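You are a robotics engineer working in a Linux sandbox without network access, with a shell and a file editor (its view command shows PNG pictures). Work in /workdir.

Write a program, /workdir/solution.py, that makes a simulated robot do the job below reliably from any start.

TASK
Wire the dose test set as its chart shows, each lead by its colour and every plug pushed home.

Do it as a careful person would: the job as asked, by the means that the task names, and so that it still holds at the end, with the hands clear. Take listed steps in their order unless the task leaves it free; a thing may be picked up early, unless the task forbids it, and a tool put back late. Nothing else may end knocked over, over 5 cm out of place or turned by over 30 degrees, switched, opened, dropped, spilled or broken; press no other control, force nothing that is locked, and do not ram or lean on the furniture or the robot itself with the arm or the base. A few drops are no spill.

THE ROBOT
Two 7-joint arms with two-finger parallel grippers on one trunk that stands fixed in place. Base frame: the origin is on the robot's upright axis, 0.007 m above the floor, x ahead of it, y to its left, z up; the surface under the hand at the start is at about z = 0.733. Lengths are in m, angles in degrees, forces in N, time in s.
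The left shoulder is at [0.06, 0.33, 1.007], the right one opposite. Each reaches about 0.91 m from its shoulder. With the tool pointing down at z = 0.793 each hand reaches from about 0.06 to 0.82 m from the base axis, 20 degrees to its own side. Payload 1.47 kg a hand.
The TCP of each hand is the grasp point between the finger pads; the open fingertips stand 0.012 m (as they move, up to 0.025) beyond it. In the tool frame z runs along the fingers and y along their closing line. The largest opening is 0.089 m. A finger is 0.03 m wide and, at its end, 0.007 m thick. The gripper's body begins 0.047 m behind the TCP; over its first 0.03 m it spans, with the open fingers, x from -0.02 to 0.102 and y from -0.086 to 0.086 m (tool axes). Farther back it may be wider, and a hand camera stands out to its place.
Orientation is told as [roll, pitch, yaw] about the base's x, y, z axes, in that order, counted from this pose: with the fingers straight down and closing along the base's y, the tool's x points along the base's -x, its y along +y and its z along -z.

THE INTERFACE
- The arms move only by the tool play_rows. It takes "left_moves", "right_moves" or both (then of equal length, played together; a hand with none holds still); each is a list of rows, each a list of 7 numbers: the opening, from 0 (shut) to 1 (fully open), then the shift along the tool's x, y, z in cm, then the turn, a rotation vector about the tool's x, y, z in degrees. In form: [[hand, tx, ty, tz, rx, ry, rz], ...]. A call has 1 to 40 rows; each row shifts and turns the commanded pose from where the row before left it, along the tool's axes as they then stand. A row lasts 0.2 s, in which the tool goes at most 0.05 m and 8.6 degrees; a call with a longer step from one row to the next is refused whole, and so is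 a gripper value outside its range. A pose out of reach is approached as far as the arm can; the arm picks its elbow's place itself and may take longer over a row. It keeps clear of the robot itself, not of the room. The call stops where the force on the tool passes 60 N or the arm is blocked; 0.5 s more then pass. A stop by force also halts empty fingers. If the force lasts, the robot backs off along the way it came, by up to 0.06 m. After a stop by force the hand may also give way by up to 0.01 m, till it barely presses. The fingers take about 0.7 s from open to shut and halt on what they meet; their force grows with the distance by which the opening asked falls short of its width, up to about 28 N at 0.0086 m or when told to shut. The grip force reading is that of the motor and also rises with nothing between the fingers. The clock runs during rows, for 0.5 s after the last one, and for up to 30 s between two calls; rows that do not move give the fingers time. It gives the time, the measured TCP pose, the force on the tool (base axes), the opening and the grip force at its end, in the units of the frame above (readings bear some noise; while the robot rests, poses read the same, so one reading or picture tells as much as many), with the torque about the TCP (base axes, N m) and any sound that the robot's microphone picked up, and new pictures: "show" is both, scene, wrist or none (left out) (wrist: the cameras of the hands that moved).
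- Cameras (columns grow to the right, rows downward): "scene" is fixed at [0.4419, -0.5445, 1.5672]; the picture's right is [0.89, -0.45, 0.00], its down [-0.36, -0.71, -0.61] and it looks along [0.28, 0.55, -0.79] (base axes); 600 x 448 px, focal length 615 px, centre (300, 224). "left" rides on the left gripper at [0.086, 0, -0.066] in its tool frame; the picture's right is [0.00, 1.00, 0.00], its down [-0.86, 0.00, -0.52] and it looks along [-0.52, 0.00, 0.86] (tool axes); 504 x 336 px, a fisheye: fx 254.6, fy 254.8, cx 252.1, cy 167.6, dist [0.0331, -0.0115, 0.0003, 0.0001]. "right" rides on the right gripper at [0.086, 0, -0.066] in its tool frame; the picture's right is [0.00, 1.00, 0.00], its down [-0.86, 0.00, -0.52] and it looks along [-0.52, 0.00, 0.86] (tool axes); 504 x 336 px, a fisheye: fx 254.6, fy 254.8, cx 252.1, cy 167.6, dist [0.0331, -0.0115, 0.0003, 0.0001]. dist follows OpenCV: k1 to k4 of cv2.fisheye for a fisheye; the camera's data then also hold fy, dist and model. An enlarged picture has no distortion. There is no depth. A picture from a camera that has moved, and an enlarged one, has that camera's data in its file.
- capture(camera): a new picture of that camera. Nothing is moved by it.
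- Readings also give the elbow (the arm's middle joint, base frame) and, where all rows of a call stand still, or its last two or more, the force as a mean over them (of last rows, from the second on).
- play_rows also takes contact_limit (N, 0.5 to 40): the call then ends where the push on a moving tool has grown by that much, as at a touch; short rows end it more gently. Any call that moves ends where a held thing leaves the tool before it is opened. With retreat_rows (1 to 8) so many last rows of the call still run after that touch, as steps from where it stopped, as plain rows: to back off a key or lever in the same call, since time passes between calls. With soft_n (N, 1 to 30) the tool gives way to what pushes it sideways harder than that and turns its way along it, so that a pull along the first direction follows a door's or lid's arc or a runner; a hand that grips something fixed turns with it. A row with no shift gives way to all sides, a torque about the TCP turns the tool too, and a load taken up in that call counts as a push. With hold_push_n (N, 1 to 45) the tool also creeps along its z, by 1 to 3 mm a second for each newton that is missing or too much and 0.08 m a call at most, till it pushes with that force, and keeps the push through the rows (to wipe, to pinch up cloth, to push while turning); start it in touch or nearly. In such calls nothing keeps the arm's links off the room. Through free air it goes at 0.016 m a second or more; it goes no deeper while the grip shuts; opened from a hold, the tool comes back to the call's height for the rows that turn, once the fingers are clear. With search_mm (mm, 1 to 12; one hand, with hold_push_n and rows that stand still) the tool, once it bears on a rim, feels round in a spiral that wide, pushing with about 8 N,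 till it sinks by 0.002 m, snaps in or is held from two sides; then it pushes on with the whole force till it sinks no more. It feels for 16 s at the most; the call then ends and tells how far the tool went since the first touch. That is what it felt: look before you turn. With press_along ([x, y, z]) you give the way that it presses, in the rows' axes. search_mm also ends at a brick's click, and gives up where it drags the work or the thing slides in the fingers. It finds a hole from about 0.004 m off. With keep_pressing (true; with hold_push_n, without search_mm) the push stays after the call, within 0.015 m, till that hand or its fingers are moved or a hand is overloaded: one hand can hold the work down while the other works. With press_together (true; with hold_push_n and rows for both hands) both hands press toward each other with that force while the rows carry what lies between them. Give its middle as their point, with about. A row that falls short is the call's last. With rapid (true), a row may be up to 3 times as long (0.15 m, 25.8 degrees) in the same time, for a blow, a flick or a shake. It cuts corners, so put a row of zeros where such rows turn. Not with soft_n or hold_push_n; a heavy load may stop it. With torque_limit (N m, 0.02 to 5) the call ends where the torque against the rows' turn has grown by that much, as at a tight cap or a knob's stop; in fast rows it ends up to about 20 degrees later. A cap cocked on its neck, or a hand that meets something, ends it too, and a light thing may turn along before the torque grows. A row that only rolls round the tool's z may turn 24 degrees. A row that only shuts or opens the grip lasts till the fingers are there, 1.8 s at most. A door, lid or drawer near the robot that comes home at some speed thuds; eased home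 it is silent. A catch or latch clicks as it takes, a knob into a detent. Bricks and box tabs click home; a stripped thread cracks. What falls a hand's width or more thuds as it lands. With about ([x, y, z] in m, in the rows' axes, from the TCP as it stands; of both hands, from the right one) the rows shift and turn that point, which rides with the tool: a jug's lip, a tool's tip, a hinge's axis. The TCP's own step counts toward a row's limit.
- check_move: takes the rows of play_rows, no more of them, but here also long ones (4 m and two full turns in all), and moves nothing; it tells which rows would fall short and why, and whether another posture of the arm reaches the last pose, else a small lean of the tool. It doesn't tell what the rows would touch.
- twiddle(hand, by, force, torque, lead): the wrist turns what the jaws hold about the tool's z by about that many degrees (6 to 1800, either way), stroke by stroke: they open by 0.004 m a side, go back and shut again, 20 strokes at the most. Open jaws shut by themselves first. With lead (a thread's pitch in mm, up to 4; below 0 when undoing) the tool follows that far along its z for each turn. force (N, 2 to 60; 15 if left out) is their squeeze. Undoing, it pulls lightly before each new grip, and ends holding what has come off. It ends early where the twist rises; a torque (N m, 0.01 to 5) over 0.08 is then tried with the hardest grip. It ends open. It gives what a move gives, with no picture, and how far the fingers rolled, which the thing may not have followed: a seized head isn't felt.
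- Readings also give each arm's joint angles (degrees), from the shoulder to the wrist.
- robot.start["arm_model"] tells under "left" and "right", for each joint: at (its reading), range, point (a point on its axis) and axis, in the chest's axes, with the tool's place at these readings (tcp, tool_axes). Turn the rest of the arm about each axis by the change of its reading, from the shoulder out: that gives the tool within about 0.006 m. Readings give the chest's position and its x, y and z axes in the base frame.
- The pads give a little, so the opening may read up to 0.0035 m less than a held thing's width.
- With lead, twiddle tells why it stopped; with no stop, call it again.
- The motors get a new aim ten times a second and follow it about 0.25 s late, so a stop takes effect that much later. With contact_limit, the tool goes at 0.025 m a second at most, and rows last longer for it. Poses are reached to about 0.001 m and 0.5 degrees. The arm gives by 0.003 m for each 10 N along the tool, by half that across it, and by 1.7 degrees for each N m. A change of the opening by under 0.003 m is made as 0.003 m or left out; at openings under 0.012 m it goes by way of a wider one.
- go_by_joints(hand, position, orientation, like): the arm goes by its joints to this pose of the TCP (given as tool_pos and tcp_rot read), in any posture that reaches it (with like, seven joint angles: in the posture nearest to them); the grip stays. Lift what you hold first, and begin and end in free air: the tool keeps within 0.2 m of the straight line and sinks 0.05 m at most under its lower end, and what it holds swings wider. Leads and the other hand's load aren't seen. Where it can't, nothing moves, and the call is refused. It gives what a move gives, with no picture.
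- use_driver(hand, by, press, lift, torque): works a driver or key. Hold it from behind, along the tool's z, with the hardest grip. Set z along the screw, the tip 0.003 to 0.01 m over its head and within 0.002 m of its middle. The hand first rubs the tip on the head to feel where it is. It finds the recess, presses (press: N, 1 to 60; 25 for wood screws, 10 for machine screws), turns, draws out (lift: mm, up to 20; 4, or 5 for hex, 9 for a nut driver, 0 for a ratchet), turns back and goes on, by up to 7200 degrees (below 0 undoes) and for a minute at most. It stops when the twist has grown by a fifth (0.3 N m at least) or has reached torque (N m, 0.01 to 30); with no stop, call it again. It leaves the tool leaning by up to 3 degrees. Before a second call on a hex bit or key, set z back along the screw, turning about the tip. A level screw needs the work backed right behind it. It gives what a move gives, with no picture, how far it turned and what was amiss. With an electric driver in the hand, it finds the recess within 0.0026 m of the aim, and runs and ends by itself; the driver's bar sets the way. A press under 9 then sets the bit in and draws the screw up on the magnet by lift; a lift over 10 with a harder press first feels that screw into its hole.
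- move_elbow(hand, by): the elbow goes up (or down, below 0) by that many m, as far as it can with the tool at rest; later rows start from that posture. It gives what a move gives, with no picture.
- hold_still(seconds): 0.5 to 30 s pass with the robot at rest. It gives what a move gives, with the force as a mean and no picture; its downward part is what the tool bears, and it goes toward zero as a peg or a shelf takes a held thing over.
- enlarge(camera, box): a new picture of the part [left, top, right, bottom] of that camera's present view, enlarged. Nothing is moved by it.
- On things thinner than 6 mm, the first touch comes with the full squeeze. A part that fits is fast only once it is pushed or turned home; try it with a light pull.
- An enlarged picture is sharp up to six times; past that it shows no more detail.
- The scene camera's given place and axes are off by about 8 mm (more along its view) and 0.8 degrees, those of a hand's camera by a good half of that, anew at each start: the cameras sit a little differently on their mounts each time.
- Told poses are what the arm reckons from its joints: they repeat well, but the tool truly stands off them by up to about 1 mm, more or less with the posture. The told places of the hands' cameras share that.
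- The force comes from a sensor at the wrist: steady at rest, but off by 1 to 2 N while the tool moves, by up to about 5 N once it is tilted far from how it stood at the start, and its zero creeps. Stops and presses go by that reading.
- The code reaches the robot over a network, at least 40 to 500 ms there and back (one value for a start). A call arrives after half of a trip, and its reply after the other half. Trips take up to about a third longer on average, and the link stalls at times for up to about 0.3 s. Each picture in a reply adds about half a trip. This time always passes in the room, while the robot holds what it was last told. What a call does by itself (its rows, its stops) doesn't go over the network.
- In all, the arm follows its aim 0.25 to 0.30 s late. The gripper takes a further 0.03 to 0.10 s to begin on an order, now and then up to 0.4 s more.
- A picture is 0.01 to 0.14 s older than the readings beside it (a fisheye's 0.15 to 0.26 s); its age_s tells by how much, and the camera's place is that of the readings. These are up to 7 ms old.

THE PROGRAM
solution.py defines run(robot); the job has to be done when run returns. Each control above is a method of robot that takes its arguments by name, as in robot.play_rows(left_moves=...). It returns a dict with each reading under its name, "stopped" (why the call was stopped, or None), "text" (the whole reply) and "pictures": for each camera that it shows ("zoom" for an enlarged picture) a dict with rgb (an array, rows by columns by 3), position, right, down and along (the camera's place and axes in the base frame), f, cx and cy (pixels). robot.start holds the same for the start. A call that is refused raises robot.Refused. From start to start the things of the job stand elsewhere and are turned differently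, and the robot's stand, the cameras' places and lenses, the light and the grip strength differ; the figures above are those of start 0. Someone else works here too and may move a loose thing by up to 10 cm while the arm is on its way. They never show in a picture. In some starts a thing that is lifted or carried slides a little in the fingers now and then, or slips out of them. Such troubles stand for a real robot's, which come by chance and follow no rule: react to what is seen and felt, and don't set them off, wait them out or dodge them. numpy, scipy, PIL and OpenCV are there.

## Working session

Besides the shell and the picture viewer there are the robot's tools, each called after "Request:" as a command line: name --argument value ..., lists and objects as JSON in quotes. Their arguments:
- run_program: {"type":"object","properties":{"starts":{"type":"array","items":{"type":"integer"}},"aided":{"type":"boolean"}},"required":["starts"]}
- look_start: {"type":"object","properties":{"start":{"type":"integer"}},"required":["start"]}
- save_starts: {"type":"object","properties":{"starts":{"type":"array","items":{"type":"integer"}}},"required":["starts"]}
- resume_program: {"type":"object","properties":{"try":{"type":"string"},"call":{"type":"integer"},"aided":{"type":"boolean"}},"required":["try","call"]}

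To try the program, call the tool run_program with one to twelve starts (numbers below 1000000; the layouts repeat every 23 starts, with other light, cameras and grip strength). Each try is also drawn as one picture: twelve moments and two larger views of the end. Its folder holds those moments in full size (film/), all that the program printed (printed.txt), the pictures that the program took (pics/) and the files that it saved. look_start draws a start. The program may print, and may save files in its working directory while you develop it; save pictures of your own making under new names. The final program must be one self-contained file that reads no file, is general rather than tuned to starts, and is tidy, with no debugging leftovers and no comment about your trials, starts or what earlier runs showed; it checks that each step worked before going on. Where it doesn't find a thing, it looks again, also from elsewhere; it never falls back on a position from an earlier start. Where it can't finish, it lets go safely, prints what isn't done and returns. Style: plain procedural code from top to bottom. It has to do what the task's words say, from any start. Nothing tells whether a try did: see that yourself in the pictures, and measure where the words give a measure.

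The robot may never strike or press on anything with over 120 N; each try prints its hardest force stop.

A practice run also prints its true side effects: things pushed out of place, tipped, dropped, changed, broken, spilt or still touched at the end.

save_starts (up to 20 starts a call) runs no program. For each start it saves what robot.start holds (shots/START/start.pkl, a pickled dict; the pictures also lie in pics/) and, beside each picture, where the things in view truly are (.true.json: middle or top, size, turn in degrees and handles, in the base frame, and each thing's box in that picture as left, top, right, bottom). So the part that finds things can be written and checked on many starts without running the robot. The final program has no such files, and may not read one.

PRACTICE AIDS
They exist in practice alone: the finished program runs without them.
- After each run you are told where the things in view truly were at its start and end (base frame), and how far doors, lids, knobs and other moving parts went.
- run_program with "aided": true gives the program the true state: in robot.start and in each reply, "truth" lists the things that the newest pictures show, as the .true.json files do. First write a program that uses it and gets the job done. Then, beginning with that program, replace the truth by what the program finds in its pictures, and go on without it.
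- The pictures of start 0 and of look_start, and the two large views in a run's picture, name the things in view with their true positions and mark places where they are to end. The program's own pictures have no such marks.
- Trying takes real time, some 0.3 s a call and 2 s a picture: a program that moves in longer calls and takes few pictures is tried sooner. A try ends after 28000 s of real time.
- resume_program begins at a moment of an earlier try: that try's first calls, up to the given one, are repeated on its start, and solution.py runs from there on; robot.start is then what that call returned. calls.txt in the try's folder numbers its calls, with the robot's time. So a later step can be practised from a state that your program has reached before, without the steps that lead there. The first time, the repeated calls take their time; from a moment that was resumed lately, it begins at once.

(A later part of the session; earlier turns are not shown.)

```bash
cd /workdir && wc -l src/*.py && cat src/00_head.py src/10_move.py
```

```text
  175 src/00_head.py
  159 src/10_move.py
   62 src/20_find.py
  225 src/30_cal.py
   96 src/40_map.py
  258 src/50_grasp.py
   81 src/55_held.py
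  222 src/60_plug.py
  148 src/90_main.py
 1426 total
"""Wire the dose test set: four leads, eight plugs, each pushed home in its socket.

The set is found in the pictures, and each hand's camera is calibrated on its sockets.
Then, plug by plug: look over the mat, take a plug that the fingers can get at, see how
it sits in the fingers, line it up with its socket and push until it snaps in.

Poses are 4 x 4 matrices; lengths are in m and angles in degrees.
Set frame: origin on the mat below the middle of the box fronts, x into the boxes, z up.
Plug frame: origin in the middle of the body, x along the pin.
"""
from contextlib import suppress

import cv2
import numpy as np
from scipy import ndimage
from scipy.optimize import least_squares
from scipy.spatial import ConvexHull
from scipy.spatial.transform import Rotation

HANDS = {"left": 1, "right": -1}
OTHER = {"left": "right", "right": "left"}

# The wiring of the chart: each socket, its lead's colour and its place along the row.
# Sizes of the set and its plugs are nominal; their common scale is measured.
SOCKETS = {
    "ion chamber OUT": ("blue", 0.235),
    "printer DATA": ("white", 0.1391),
    "electrometer POWER": ("red", 0.05474),
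    "electrometer kV": ("yellow", 0.01824),
    "electrometer DOSE": ("blue", -0.01824),
    "electrometer PRINT": ("white", -0.05474),
    "kV sensor OUT": ("yellow", -0.1391),
    "battery OUT": ("red", -0.235),
}
ORDER = ["electrometer DOSE", "electrometer POWER", "electrometer PRINT", "electrometer kV",
         "ion chamber OUT", "battery OUT", "printer DATA", "kV sensor OUT"]
SOCKET_HEIGHT, LABEL_HEIGHT = 0.0398, 0.061
HOLE = {"blue": (0.0034,), "red": (0.003,), "yellow": (0.002,), "white": (0.0062, 0.0026)}
PIN = {"blue": 0.0287, "red": 0.0082, "yellow": 0.0127, "white": 0.0082}
COLOURS = list(PIN)
TINT = {"blue": (-2.4, 0, 2.4), "red": (1.0, -1.4, 0.4), "yellow": (0, 1.3, -1.3), "white": (0, 0.7, 0.8)}
HALF_LENGTH, SLEEVE_LENGTH, CORD_RADIUS, SKIN = 0.015, 0.009, 0.002, 0.0004
HALF_WIDTH = {"blue": 0.0067, "red": 0.0067, "yellow": 0.0067, "white": 0.0086}
HALF_HEIGHT = {"blue": 0.0067, "red": 0.0067, "yellow": 0.0067, "white": 0.0058}

# Boxes: middle along the row, half width, rough colour of the front and of the top.
BOXES = [
    (0.235, 0.034, (150, 150, 160), (205, 205, 215)),
    (0.139, 0.034, (155, 150, 145), (210, 205, 200)),
    (0.0, 0.075, (25, 80, 78), (60, 130, 125)),
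    (-0.139, 0.034, (140, 80, 25), (170, 115, 55)),
    (-0.235, 0.034, (40, 40, 45), (85, 80, 70)),
]
BOX_DEPTH, BOX_HEIGHT = 0.08, 0.073
MAT_NEAR, MAT_HALF, MAT_THICKNESS = -0.235, 0.278, 0.008
MAT_COLOUR, TABLE_COLOUR = (88, 102, 110), (185, 200, 190)
ROUGH_MAT_Z = 0.747

PLUG_RATING, EDGE_RATING = 0.55, 0.62
MAP_PITCH, LYING_HEIGHT = 0.001, 0.007
MAP_AXES = np.arange(-0.32, 0.006, MAP_PITCH), np.arange(-0.36, 0.36, MAP_PITCH)

SHOULDER, WRIST_REACH, WRIST_BEHIND, WRIST_OFFSET = (0.06, 0.33, 1.007), 0.64, 0.247, 0.076
FULL_OPENING, FINGER_REACH, FINGER_HALF, FINGER_THICKNESS = 0.089, 0.025, 0.015, 0.007
OPEN_TIP, SHUT_TIP = (0.0141, 0.0499, 0.012), (0, 0, FINGER_REACH)
CARRY_HEIGHT, HOVER_HEIGHT, CLEAR_HEIGHT, SURVEY_HEIGHT = 0.072, 0.14, 0.21, 0.315
PUSHES, HOLD, MOST_GIVE = (8, 13, 18, 23, 28, 33, 38, 44), np.array([15.0, 0, 36]), 0.032
BLOCKED = 2.5
# The hand's outline from a fingertip backward: half size in x, y beyond the pad, z (tool axes).
HAND_OUTLINE = [(0.015, 0, 0.025), (0.015, 0.007, 0.025), (0.015, 0.012, 0.016), (0.015, 0.018, -0.012),
                (0.008, 0.034, -0.028), (0.008, 0.051, -0.044), (0.02, 0.045, -0.047), (0.02, 0.053, -0.07),
                (0.04, 0.045, -0.1)]
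TOOL_DOWN = np.diag([-1.0, 1.0, -1.0, 1.0])


# ---------------------------------------------------------------- geometry

def pose(position=(0, 0, 0), yaw=0.0, pitch=0.0, roll=0.0):
    matrix = np.eye(4)
    matrix[:3, :3] = Rotation.from_euler("xyz", [roll, pitch, yaw], degrees=True).as_matrix()
    matrix[:3, 3] = position
    return matrix


def tool_pose(position, yaw=0.0, lean=0.0, roll=0.0):
    """A hand that faces along yaw, its fingers leaning forward from straight down."""
    return pose(position, yaw, -lean, roll) @ TOOL_DOWN


def inverse(matrix):
    return np.linalg.inv(matrix)


def apply(matrix, points):
    return np.asarray(points, float) @ matrix[:3, :3].T + matrix[:3, 3]


def apply_each(matrices, points):
    return points @ matrices[:, :3, :3].transpose(0, 2, 1) + matrices[:, None, :3, 3]


def shifted(matrix, by):
    return pose(by) @ matrix


def angles(matrix):
    """Yaw, pitch and roll of a pose."""
    return Rotation.from_matrix(matrix[:3, :3]).as_euler("xyz", degrees=True)[::-1]


def wrap(angle, period=360.0):
    return (angle + period / 2) % period - period / 2


def lattice(*axes):
    return np.stack(np.meshgrid(*axes, indexing="ij"), -1).astype(float)


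def best_pose(rate, centre, steps, counts):
    """The best rated pose, and its rating, on a lattice of shifts and turns in the centre's axes."""
    moves = lattice(*[step * np.arange(-n, n + 1) for step, n in zip(steps, counts)]).reshape(-1, 6)
    poses = np.tile(np.eye(4), (len(moves), 1, 1))
    poses[:, :3, 3] = moves[:, :3]
    poses[:, :3, :3] = Rotation.from_rotvec(moves[:, 3:], degrees=True).as_matrix()
    poses = centre @ poses
    ratings = np.concatenate([rate(poses[first:first + 2000]) for first in range(0, len(poses), 2000)])
    return poses[ratings.argmax()], ratings.max()


# ---------------------------------------------------------------- pictures

def as_view(picture):
    """A picture with its camera's told pose in the base frame."""
    camera = np.eye(4)
    axes = np.column_stack([picture["right"], picture["down"], picture["along"]])
    camera[:3, :3] = Rotation.from_matrix(axes).as_matrix()
    camera[:3, 3] = picture["position"]
    return dict(picture, told=camera, camera=camera)


def project(view, points):
    local = apply(inverse(view["camera"]), points)
    flat = local[..., :2] / np.maximum(local[..., 2:], 1e-3)
    if view.get("model") == "fisheye":
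        radius = np.maximum(np.linalg.norm(flat, axis=-1, keepdims=True), 1e-9)
        angle = np.arctan(radius)
        bend = 1 + sum(k * angle ** (2 * i + 2) for i, k in enumerate(view["dist"]))
        flat = flat * angle * bend / radius
    return flat * view["f"] + [view["cx"], view["cy"]]


def in_picture(view, pixels, margin=0):
    height, width = view["rgb"].shape[:2]
    return np.all((pixels >= margin) & (pixels <= np.array([width, height]) - 1 - margin), -1)


def sample(image, pixels):
    """The image's values at a two-dimensional array of pixel places."""
    return cv2.remap(np.asarray(image, np.float32), pixels.astype(np.float32), None,
                     cv2.INTER_LINEAR, borderMode=cv2.BORDER_REPLICATE)


def band(outside, inner, outer, pitch):
    """Weights that average over the places whose distance outside a shape lies in a range."""
    mask = np.clip(0.5 + (outer - outside) / pitch, 0, 1) - np.clip(0.5 + (inner - outside) / pitch, 0, 1)
    return (mask / mask.sum()).astype(np.float32)


def peak(values):
    """Row and column of the highest value, to a fraction; None if that is on the border."""
    row, column = np.unravel_index(values.argmax(), values.shape)
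    if not (0 < row < values.shape[0] - 1 and 0 < column < values.shape[1] - 1):
        return None
    lines = values[row - 1:row + 2, column], values[row, column - 1:column + 2]
    return np.array([row, column]) + [(a - c) / (2 * (a + c - 2 * b) - 1e-12) for a, b, c in lines]


# ---------------------------------------------------------------- moving and looking

def hand_pose(job, hand):
    roll, pitch, yaw = job["now"][hand + "_tcp_rot"]
    return pose(job["now"][hand + "_tool_pos"], yaw, pitch, roll) @ TOOL_DOWN


def hand_force(job, hand):
    """The force on a hand, in the set's axes."""
    return job["now"][hand + "_contact_force"] @ job["set"][:3, :3]


def hand_opening(job, hand):
    return job["now"][hand + "_opening"]


def heading(hand, tool):
    """Which way a hand faces, counted the way round that its wrist can turn."""
    middle = 135 * HANDS[hand]
    return middle + wrap(np.degrees(np.arctan2(-tool[1, 0], -tool[0, 0])) - middle)


def nearer_hand(along):
    return "left" if along > 0 else "right"


def shoulder(hand):
    return np.multiply(SHOULDER, [1, HANDS[hand], 1])


def stretch(hand, tool):
    """The share of its reach that an arm needs for a pose; over 1 if it can't take the pose."""
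    if not -25 < HANDS[hand] * heading(hand, tool) < 290:
        return np.inf
    x, y, z = apply(inverse(tool), shoulder(hand))
    return np.hypot(np.hypot(x, y) - WRIST_OFFSET, z + WRIST_BEHIND) / WRIST_REACH


def rows_between(start, goal, grip, step):
    shift = goal[:3, 3] - start[:3, 3]
    turn = Rotation.from_matrix(start[:3, :3].T @ goal[:3, :3]).as_rotvec(degrees=True)
    count = int(np.ceil(max(np.linalg.norm(shift) / step, np.linalg.norm(turn) / 8.0, 1)))
    axes, rows = start[:3, :3], []
    for _ in range(count):
        rows.append([grip, *(100 * shift @ axes / count).tolist(), *(turn / count).tolist()])
        axes = axes @ Rotation.from_rotvec(turn / count, degrees=True).as_matrix()
    return rows


def rows_along(job, hand, path, step):
    poses = [job["aim"][hand]]
    for goal in path:
        turn = heading(hand, goal) - heading(hand, poses[-1])
        if abs(turn) > 120:
            halfway = pose(yaw=turn / 2) @ poses[-1]
            halfway[:3, 3] = (poses[-1] + goal)[:3, 3] / 2
            poses.append(halfway)
        poses.append(goal)
    return [row for a, b in zip(poses, poses[1:]) for row in rows_between(a, b, job["grip"][hand], step)]


def still_rows(job, hand, count):
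    return [[job["grip"][hand]] + [0.0] * 6] * count


def play(job, **arguments):
    job["now"], job["at_rest"] = job["robot"].play_rows(**arguments), False
    job["snapped"] |= "snap" in str(job["now"].get("heard"))
    return not job["now"]["stopped"]


def move_hands(job, paths, step=0.04, **options):
    """Move each hand through its list of poses; False if the move was stopped or fell short."""
    rows = {hand: rows_along(job, hand, path, step) for hand, path in paths.items()}
    length = max(len(own) for own in rows.values()) + 1
    rows = {hand + "_moves": own + still_rows(job, hand, length - len(own)) for hand, own in rows.items()}
    arrived = all(play(job, **{key: own[first:first + 40] for key, own in rows.items()}, **options)
                  for first in range(0, length, 40))
    for hand, path in paths.items():
        reached = hand_pose(job, hand)
        miss = inverse(reached) @ path[-1]
        if arrived and np.linalg.norm(miss[:3, 3]) > 0.005: dbg("SHORT", hand, miss[:3, 3] * 1000, angles(miss))  # dbg
        arrived &= np.linalg.norm(miss[:3, 3]) < 0.012 and np.abs(angles(miss)).max() < 3
        # The commanded pose isn't told: it lies between the one asked for and the measured one.
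        share = 0.6 if arrived else 0.0
        job["aim"][hand] = reached @ pose(share * miss[:3, 3], *share * angles(miss))
    return arrived


def move(job, hand, *path, **options):
    """Move a hand through poses that are given in the set frame."""
    return move_hands(job, {hand: [job["set"] @ goal for goal in path]}, **options)


def feel(job, hand, goal, **options):
    """Move slowly and stop at a touch. A first stop may be the sensor's noise, so it is tried again."""
    return any(move(job, hand, goal, contact_limit=6, **options) for _ in range(2))


def aim_in_set(job, hand, by=(0, 0, 0)):
    return shifted(inverse(job["set"]) @ job["aim"][hand], by)


def tool_in_set(job, hand):
    return inverse(job["set"]) @ hand_pose(job, hand)


def settle(job, hand, point, goal):
    """Bring a point that rides with the tool onto its goal (set frame), by the measured pose."""
    for _ in range(2):
        miss = goal - apply(tool_in_set(job, hand), point)
        if np.linalg.norm(miss) > 0.0007:
            move(job, hand, aim_in_set(job, hand, np.clip(0.85 * miss, -0.005, 0.005)))


def set_opening(job, hand, opening, wait=True):
    job["grip"][hand] = float(min(opening / FULL_OPENING, 1.0))
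    if wait:
        play(job, **{hand + "_moves": still_rows(job, hand, 3)})


def look(job, hand, points):
    """An enlarged picture of points of the set frame, with its camera's calibrated pose."""
    if not job["at_rest"]:
        job["now"], job["at_rest"] = job["robot"].hold_still(seconds=0.5), True
    tool = hand_pose(job, hand)
    lens = dict(job["lens"][hand], camera=tool @ job["mount"][hand] @ job["skew"][hand])
    height, width = lens["rgb"].shape[:2]
    pixels = project(lens, apply(job["set"], np.reshape(points, (-1, 3))))
    middle = (pixels.min(0) + pixels.max(0)) / 2
    half = int(np.clip(np.ptp(pixels, axis=0).max() / 2, 42, height / 2))
    column, row = np.clip(middle, half, [width - half, height - half]).astype(int).tolist()
    reply = job["robot"].enlarge(camera=hand, box=[column - half, row - half, column + half, row + half])
    view = as_view(reply["pictures"]["zoom"])
    return dict(view, camera=view["told"] @ job["skew"][hand], hand=hand, mount=inverse(tool) @ view["told"])


def rest_pose(job, hand):
    side = HANDS[hand]
    return tool_pose([0.36, side * max(0.4, side * job["set"][1, 3] + 0.42), 1.06], 30 * side)


def mend_posture(job, hand):
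    """Where an arm has wound its shoulder round toward a stop, give it back the posture of the start."""
    robot, now = job["robot"], job["now"]
    if abs(now[hand + "_joint angles"][2]) > 125:
        with suppress(robot.Refused):
            job["now"] = robot.go_by_joints(hand=hand, position=now[hand + "_tool_pos"],
                                            orientation=now[hand + "_tcp_rot"], like=job["posture"][hand])
            job["aim"][hand] = hand_pose(job, hand)
        dbg("MENDED", hand, job["now"][hand + "_joint angles"][:3])


def travel(job, hand, goal):
    """Take a hand to a pose high over the set, and the other one out of its way."""
    paths = {hand: [job["set"] @ goal], OTHER[hand]: [rest_pose(job, OTHER[hand])]}
    return move_hands(job, paths) or move(job, hand, goal)
```

```bash
cd /workdir && cat src/20_find.py src/30_cal.py
```

```text
# ---------------------------------------------------------------- finding the set

def set_pattern():
    """Points on and around the set with the colour that each should roughly show."""
    row = np.arange(-0.265, 0.27, 0.02)
    depth = np.arange(MAT_NEAR + 0.015, -0.01, 0.03)
    parts = [(lattice([MAT_NEAR + 0.014, -0.12, -0.012], row, [0]), MAT_COLOUR),
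             (lattice(depth, [0.016 - MAT_HALF, MAT_HALF - 0.016], [0]), MAT_COLOUR),
             (lattice(depth, [-0.016 - MAT_HALF, MAT_HALF + 0.016], [0]), TABLE_COLOUR),
             (lattice([MAT_NEAR - 0.012], row, [0]), TABLE_COLOUR)]
    for middle, half, front, top in BOXES:
        across = middle + np.linspace(0.008 - half, half - 0.008, round(half / 0.008))
        parts.append((lattice([0], across, [0.018, 0.045]), front))
        parts.append((lattice([0.015, 0.06], across, [BOX_HEIGHT]), top))
    points = np.concatenate([grid.reshape(-1, 3) for grid, _ in parts])
    colours = np.concatenate([np.tile(colour, (grid.size // 3, 1)) for grid, colour in parts])
    return points, colours


def shades(rgb):
    """Brightness and two colour contrasts, as logarithms: light only adds to them."""
    red, green, blue = np.moveaxis(np.log(np.asarray(rgb, np.float32) + 12), -1, 0)
    return np.stack([(red + green + blue) / 3, red - green, green - blue], -1)


def search_set(views, mat_height, scale):
    """The pose at which the set's pattern agrees best with the views, or None."""
    points, colours = set_pattern()
    points, wanted = scale * points, shades(colours)
    heights, level = np.unique(points[:, 2], return_inverse=True)
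    step, corner = 0.004, np.array([0.0, -0.9])
    space = lattice(step * np.arange(300), step * np.arange(450), heights) + [*corner, mat_height]
    layers = []
    for view in views:
        pixels = project(view, space.reshape(300, -1, 3))
        seen = shades(sample(cv2.GaussianBlur(view["rgb"], (0, 0), 1.5), pixels))
        layers.append((seen.reshape(space.shape), in_picture(view, pixels).reshape(space.shape[:3])))

    def agreement(places, yaw):
        spots = places[:, None] + apply(pose(yaw=yaw), points)[:, :2]
        row, column = np.moveaxis(np.rint((spots - corner) / step).astype(int), -1, 0)
        total = 0
        for seen, inside in layers:
            weight = inside[row, column, level][..., None].astype(np.float32)
            count = weight.sum(1, keepdims=True) + 1e-3
            a, b = [(c - (c * weight).sum(1, keepdims=True) / count) * weight
                    for c in (seen[row, column, level], wanted)]
            norm = np.sqrt((a * a).sum((1, 2)) * (b * b).sum((1, 2))) + 1e-3
            total = total + (a * b).sum((1, 2)) / norm * np.sqrt(weight.mean((1, 2)))
        return total / len(layers)

    middle, turn, score = np.array([0.66, 0.0]), 0.0, 0.0
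    for stride, counts, turn_step in ((0.016, (14, 24, 6), 5.0), (0.004, (5, 5, 5), 1.0)):
        xs, ys, turns = [np.arange(-n, n + 1) for n in counts]
        places = middle + stride * lattice(xs, ys).reshape(-1, 2)
        turns = turn + turn_step * turns
        scores = np.array([agreement(places, yaw) for yaw in turns])
        i, j = np.unravel_index(scores.argmax(), scores.shape)
        middle, turn, score = places[j], turns[i], scores[i, j]
    return pose([*middle, mat_height], turn) if score > 0.45 else None


def locate_set(job):
    """Find the set roughly, if need be looking again from other places."""
    for spot in ([0.42, 0.18, 1.08], [0.34, 0.3, 1.12], [0.5, 0.15, 1.14]):
        paths = {hand: [tool_pose(np.multiply(spot, [1, side, 1]))] for hand, side in HANDS.items()}
        move_hands(job, paths, show="both")
        found = search_set([as_view(picture) for picture in job["now"]["pictures"].values()], ROUGH_MAT_Z, 1.0)
        if found is not None:
            job["set"] = found
            return True
    return False


# ---------------------------------------------------------------- sockets and calibration

def socket_point(job, name, height=SOCKET_HEIGHT):
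    return np.array([0.0, SOCKETS[name][1], height]) * job["scale"]


def front_patch(view, frame, middle, half_width, half_height, pitch):
    """Brightness on the plane of the box fronts: rows go along z, columns along y."""
    rows, columns = [np.arange(-round(h / pitch), round(h / pitch) + 1) for h in (half_height, half_width)]
    points = middle + pitch * lattice(rows, columns, [0])[:, :, 0, ::-1]
    pixels = project(view, apply(frame, points))
    return np.log(sample(view["rgb"], pixels).mean(2) + 10), in_picture(view, pixels).all()


def patch_point(middle, shape, place, pitch):
    row, column = (np.asarray(place) - (np.array(shape) - 1) / 2) * pitch
    return middle + [0, column, row]


def hole_contrasts(patch, colour, pitch):
    """How much darker a hole of this kind is, at each place, than its rim and than the panel."""
    up, across = np.abs(np.moveaxis(pitch * lattice(np.arange(-24, 25), np.arange(-36, 37)), -1, 0))
    size = HOLE[colour]
    outside = np.hypot(up, across) - size[0] if len(size) == 1 else np.maximum(across - size[0], up - size[1])

    hole, rim, panel = [cv2.filter2D(patch, -1, band(outside, *span, pitch))
                        for span in ((-0.0016, 0), (0, 0.0008), (0.0013, 0.0025))]
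    return rim - hole, panel - hole


def find_socket(job, view, name, reach):
    """Where a socket shows on the box fronts (set frame), near its expected place, or None."""
    frame, pitch, middle = job["set"], 0.00025, socket_point(job, name)
    if not in_picture(view, project(view, apply(frame, middle)), 25):
        return None
    patch, _ = front_patch(view, frame, middle, reach + 0.01, reach + 0.01, pitch)
    rim, panel = [c[40:-40, 40:-40] for c in hole_contrasts(patch, SOCKETS[name][0], pitch / job["scale"])]
    rim = np.where(ndimage.maximum_filter(panel, 5) > 0.06, rim, 0)
    place = peak(rim)
    if place is None or rim.max() < 0.2:
        return None
    return patch_point(middle, rim.shape, place, pitch)


def align_to_electrometer(job, view):
    """Shift the rough set frame onto the electrometer's row of four sockets."""
    pitch, middle = 0.0003, np.array([0, 0, SOCKET_HEIGHT])
    patch, _ = front_patch(view, job["set"], middle, 0.11, 0.05, pitch)
    holes = [(np.sqrt(np.clip(np.minimum(*hole_contrasts(patch, colour, pitch)), 0, 0.5)), along / pitch)
             for name, (colour, along) in SOCKETS.items() if name.startswith("electrometer")]
    best = (0.0, None, None)
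    for scale in np.arange(0.8, 1.2, 0.008):
        for slope in np.arange(-0.08, 0.081, 0.008):
            each = [np.roll(hole, (-round(along * slope), -round(along * scale)), (0, 1))[:, 220:-220]
                    for hole, along in holes]
            row = (np.mean(each, 0) + np.min(each, 0)) / 2
            if row.max() > best[0]:
                place = np.unravel_index(row.argmax(), row.shape)
                best = (row.max(), scale, patch_point(middle, row.shape, place, pitch))
    score, scale, found = best
    if score < 0.3:
        return None
    return job["set"] @ pose(found - scale * middle), scale


def find_fingertip(view, side):
    """The pixel of the middle of an open finger's dark end, or None."""
    pitch = 0.0002
    back, out = np.moveaxis(pitch * lattice(np.arange(-30, 31), np.arange(-40, 41)), -1, 0)
    outside = np.max([-back, 0.9 * (out - 0.003 - 0.55 * back), 0.9 * (-out - 0.003 - 0.45 * back)], 0)
    points = lattice(0.021 + pitch * np.arange(-90, 91), side * (0.05 + pitch * np.arange(-100, 101)), [0.105])
    pixels = project(dict(view, camera=np.eye(4)), points[:, :, 0, [1, 0, 2]])
    patch = np.log(np.minimum(sample(view["rgb"], pixels).max(2), 90) + 10)
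    contrast = cv2.filter2D(patch, -1, band(outside, 0, 0.001, pitch) - band(outside, -0.001, 0, pitch))
    place = peak(contrast)
    if place is None or contrast.max() < 0.35:
        return None
    return sample(pixels, place[None, None, ::-1])[0, 0]


def fit_set_and_cameras(job):
    """Fit the set's pose and scale and the cameras' offsets on their mounts to the sockets and
    fingertips seen and the mat's height as felt; gives the error in pixels."""
    rough = job["set"]
    spread = np.array(([0.005] * 3 + [0.5] * 3) * 2 + [0.03] * 3 + [5.0, 0.05])

    def unpack(x):
        x = x * spread
        skew = {"left": pose(x[:3], *x[3:6]), "right": pose(x[6:9], *x[9:12])}
        return skew, rough @ pose(x[12:15], x[15]), 1 + x[16]

    def misses(x):
        skew, frame, scale = unpack(x)
        on_set = [project(dict(view, camera=view["told"] @ skew[view["hand"]]), apply(frame, scale * point)) - pixel
                  for view, point, pixel in job["sockets"]]
        on_hand = [project(dict(view, camera=job["mount"][view["hand"]] @ skew[view["hand"]]), point) - pixel
                   for view, point, pixel in job["tips"]]
        return np.concatenate([*on_set, *on_hand, (frame[2, 3] - np.array(job["felt"])) / 0.0001])

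    fit = least_squares(lambda x: np.r_[misses(x), 0.4 * x], np.zeros(17), loss="soft_l1")
    job["skew"], job["set"], job["scale"] = unpack(fit.x)
    return np.median(np.abs(misses(fit.x)))


def face_boxes(job, hand, target, distance, lean, yaw=0.0):
    """Point a hand's camera at a place on the box fronts."""
    stance = tool_pose([0, 0, 0], yaw, lean)
    return travel(job, hand, shifted(stance, target - apply(stance @ job["mount"][hand], [0, 0, distance])))


def calibrate(job):
    """See the sockets and the fingertips from several sides, and keep the look of the labels."""
    views, sockets, tips = [], [], []
    job.update(sockets=sockets, tips=tips, felt=[], labels={})
    for hand, side in HANDS.items():
        for along, distance, lean, yaw in ((0, 0.25, 30, 0), (0.03, 0.19, 20, -15),
                                           (0.185, 0.2, 35, 0), (0.17, 0.2, 15, 40)):
            target = np.array([0, side * along, 0.048])
            face_boxes(job, hand, target, distance, lean, side * yaw)
            fingers = apply(tool_in_set(job, hand), [[0, -0.068, 0], [0, 0.068, 0]])
            view = look(job, hand, [target + [0, 0.1, -0.03], target + [0, -0.1, -0.03], *fingers])
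            if along == 0:
                aligned = align_to_electrometer(job, view)
                if aligned is None:
                    return False
                job["set"], job["scale"] = aligned
            near = [name for name in SOCKETS if abs(SOCKETS[name][1] - target[1]) < 0.09]
            for name in near:
                found = find_socket(job, view, name, 0.009)
                if found is not None:
                    nominal = socket_point(job, name) / job["scale"]
                    sockets.append((view, nominal, project(view, apply(job["set"], found))))
            ends = [(np.multiply(OPEN_TIP, [1, way, 1]), find_fingertip(view, way)) for way in (1, -1)]
            tips += [(view, point, pixel) for point, pixel in ends if pixel is not None]
            views.append((view, near))
            job["mount"][hand][:3, 3] = np.mean([v["mount"][:3, 3] for v, _ in views if v["hand"] == hand], 0)
            if len(sockets) < 3:
                return False
            error = fit_set_and_cameras(job)
    for view, near in views:
        view = dict(view, camera=view["told"] @ job["skew"][view["hand"]])
        for name in near:
            found = find_socket(job, view, name, 0.003)
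            offset = 0 if found is None else found - socket_point(job, name)
            middle = socket_point(job, name, LABEL_HEIGHT) + offset
            label, whole = front_patch(view, job["set"], middle, 0.02, 0.008, 0.0005)
            if whole:
                job["labels"].setdefault(name, label)
    dbg("calibrated", len(sockets), len(tips), len(job["labels"]), error, job["set"][:3, 3] * 1000, angles(job["set"])[0], job["scale"], job=job)
    return len(sockets) >= 16 and len(job["labels"]) == len(SOCKETS) and error < 1


def find_label(job, view, name, reach):
    """Where the label over a socket shows on the box fronts (set frame), or None."""
    def strokes(patch):
        return cv2.GaussianBlur(patch, (0, 0), 1.2) - cv2.GaussianBlur(patch, (0, 0), 6, sigmaY=1.2)

    pitch, middle = 0.0005, socket_point(job, name, LABEL_HEIGHT)
    if not front_patch(view, job["set"], middle, 0.02, 0.008, 0.004)[1]:
        return None
    patch, _ = front_patch(view, job["set"], middle, 0.02 + reach, 0.008 + reach, pitch)
    match = cv2.matchTemplate(strokes(patch), strokes(job["labels"][name]), cv2.TM_CCOEFF_NORMED)
    place = peak(match)
    if place is None or match.max() < 0.6:
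        return None
    return patch_point(middle, match.shape, place, pitch)


def track_set(job, views, reach=0.014):
    """Follow a small shift of the set by the labels over its sockets; False if they aren't found."""
    frame = job["set"]
    labels = [(view, name, find_label(job, view, name, reach)) for view in views for name in SOCKETS]
    sightings = [(view, socket_point(job, name, LABEL_HEIGHT), project(view, apply(frame, found)))
                 for view, name, found in labels if found is not None]
    if len(sightings) < 3 * len(views):
        dbg("NOTRACK", len(sightings))
        return False

    def moved(x):
        return frame @ pose([0.005 * x[0], 0.005 * x[1], 0], x[2])

    def misses(x):
        return np.array([project(view, apply(moved(x), point)) - pixel for view, point, pixel in sightings])

    fit = least_squares(lambda x: misses(x).ravel(), np.zeros(3), loss="soft_l1", f_scale=3)
    error = np.median(np.linalg.norm(misses(fit.x), axis=1))
    points = np.array([point for _, point, _ in sightings])
    dbg("track", len(sightings), fit.x * [5, 5, 1], error)
    if error > 5:
        return False
    if np.abs(apply(moved(fit.x), points) - apply(frame, points)).max() > 0.007 / len(views):
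        job["set"] = moved(fit.x)
    return True


def follow_set(job, views):
    """Make sure of the set's pose. If it doesn't show there, search for it anew and give False.
    Where someone has moved it, that is its place from now on."""
    if track_set(job, views):
        return True
    wide = [as_view(job["robot"].capture(camera=view["hand"])["pictures"][view["hand"]]) for view in views]
    wide = [dict(whole, camera=whole["told"] @ job["skew"][view["hand"]]) for whole, view in zip(wide, views)]
    found = search_set(wide, job["set"][2, 3], job["scale"])
    dbg("SEARCHED", found is not None and (found[:3, 3] * 1000, angles(found)[0]), views=wide, job=job)
    if found is not None:
        drift = inverse(job["set"]) @ job["place"]
        job["set"] = found
        track_set(job, views, 0.03)
        if np.linalg.norm((job["set"] @ drift - job["place"])[:3, 3]) > 0.04:
            job["place"] = job["set"] @ drift
    return False
```

```bash
cd /workdir && cat src/40_map.py
```

```text
# ---------------------------------------------------------------- the leads on the mat

def bare_ground(seen, region):
    """The colour of the bare ground in a region, carried on smoothly under what lies on it."""
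    if region.sum() < 100:
        return seen
    usual = np.median(seen[region], 0)
    ratio = np.log(seen / usual)
    bare = (region & (np.abs(ratio.mean(-1) + 0.25) < 0.45) & (np.ptp(ratio, axis=-1) < 0.1)).astype(np.float32)
    spread = cv2.GaussianBlur((seen - usual) * bare[..., None], (0, 0), 12)
    return usual + spread / (cv2.GaussianBlur(bare, (0, 0), 12)[..., None] + 0.02)


def update_map(job, view, middle, half_width):
    """Enter a square into the map: how much each place, seen from above, looks like each lead."""
    spans = [np.flatnonzero(np.abs(axis - at) <= half_width) for axis, at in zip(MAP_AXES, middle)]
    points = lattice(MAP_AXES[0][spans[0]], MAP_AXES[1][spans[1]], [LYING_HEIGHT])[:, :, 0]
    pixels = project(view, apply(job["set"], points))
    seen, shown = sample(cv2.GaussianBlur(view["rgb"], (0, 0), 0.6), pixels) + 10, in_picture(view, pixels)
    eye = (inverse(job["set"]) @ view["camera"])[:3, 3]
    below = (eye + (points - eye) * eye[2] / (eye[2] - LYING_HEIGHT)) / job["scale"]
    off_mat = np.maximum(MAT_NEAR - below[..., 0], np.abs(below[..., 1]) - MAT_HALF)
    before_boxes = shown & (below[..., 0] < -0.002)
    mat = bare_ground(seen, before_boxes & (off_mat < -0.003))
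    table = bare_ground(seen, before_boxes & (off_mat > 0.003) & (off_mat < 0.03))
    contrast = (seen - np.where(off_mat[..., None] < -0.003, mat, table)) / mat
    tints = contrast @ np.array([TINT[colour] for colour in COLOURS], np.float32).T
    full = 0.8 * cv2.GaussianBlur(tints * before_boxes[..., None], (0, 0), 2.5).max((0, 1))
    shares = np.clip((tints / np.maximum(full, 1) - 0.2) / 0.5, 0, 1)
    shares[..., -1] *= 1 - shares[..., :-1].max(-1)
    for along, half, *_ in BOXES:
        front = shown & ~before_boxes & (np.abs(below[..., 1] - along) < half + 0.004)
        if front.any():
            shares[front] *= np.percentile(shares[front], 60, axis=0) < 0.2
    level = (eye + (points - eye) * (eye[2] - SOCKET_HEIGHT) / (eye[2] - LYING_HEIGHT)) / job["scale"]
    for name in job["entered"]:
        shares[(level[..., 0] > -0.04) & (np.abs(level[..., 1] - SOCKETS[name][1]) < 0.013)] = 0
    part = np.ix_(*spans)
    job["map"][part] = np.where(shown[..., None], shares, job["map"][part])


def on_map(layer, points):
    return sample(layer, (points[..., 1::-1] - [MAP_AXES[1][0], MAP_AXES[0][0]]) / MAP_PITCH)


def map_point(row, column):
    return np.array([MAP_AXES[0][row], MAP_AXES[1][column], LYING_HEIGHT])


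def outside_plug(half_width, points):
    """How far points lie outside a plug's outline, seen from above and without its pin."""
    along, across = points[..., 0], np.abs(points[..., 1])
    body = np.maximum(np.abs(along) - HALF_LENGTH, across - half_width)
    radius = np.interp(-along - HALF_LENGTH, [0, SLEEVE_LENGTH, 0.01], [0.0037, 0.0026, CORD_RADIUS])
    return np.minimum(body, np.maximum(along, across - radius))


def outline_rater(job, colour, half_width):
    """A function that rates plug poses (set frame) by how their outline agrees with the map."""
    points = lattice(np.arange(-0.032, 0.02, 0.001), np.arange(-0.015, 0.0155, 0.001), [0]).reshape(-1, 3)
    if colour == "white":
        points = points[(points[:, 0] < HALF_LENGTH) | (np.abs(points[:, 1]) > 0.72 * half_width)]
    outside = outside_plug(half_width, points)
    weights = band(outside, -0.005, 0, 0.001) - band(outside, 0, 0.004, 0.001)
    points, weights = job["scale"] * points[weights != 0], weights[weights != 0]
    layer = job["map"][..., COLOURS.index(colour)].copy()
    return lambda poses: on_map(layer, apply_each(poses, points)) @ weights


def fit_lying_plug(job, colour, spot):
    """The pose (set frame) of the plug that the map shows near a spot, flat, on its side or
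    blurred, and its rating."""
    fits = []
    for half_width in {HALF_WIDTH[colour], HALF_HEIGHT[colour], HALF_WIDTH[colour] + 0.0025}:
        rate = outline_rater(job, colour, half_width)
        rough, _ = best_pose(rate, pose(spot), [0.002, 0.002, 0, 0, 0, 10], [4, 4, 0, 0, 0, 9])
        fits += [best_pose(rate, rough @ pose(yaw=turn), [0.0007, 0.0005, 0, 0, 0, 1.5], [7, 3, 0, 0, 0, 6])
                 for turn in (0, 180)]
    return max(fits, key=lambda fit: fit[1])


def find_plugs(job, colour, count):
    """The likeliest poses of up to so many loose plugs of a colour."""
    core = cv2.GaussianBlur(job["map"][..., COLOURS.index(colour)], (0, 0), 0.006 / MAP_PITCH)
    tops = np.argwhere((core == ndimage.maximum_filter(core, 11)) & (core > 0.3))
    tops = sorted(tops, key=lambda top: -core[tuple(top)])[:8]
    fits = [fit_lying_plug(job, colour, map_point(*top)) for top in tops]
    dbg(colour, [round(float(f[1]), 2) for f in fits])
    plugs = []
    for plug, rating in sorted(fits, key=lambda fit: -fit[1]):
        taken = plugs + job["mistaken"][colour]
        if rating > 0.3 and plug[0, 3] < 0 and all(np.linalg.norm((plug - other)[:3, 3]) > 0.011 for other in taken):
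            plugs.append(plug)
    return plugs[:count]
```

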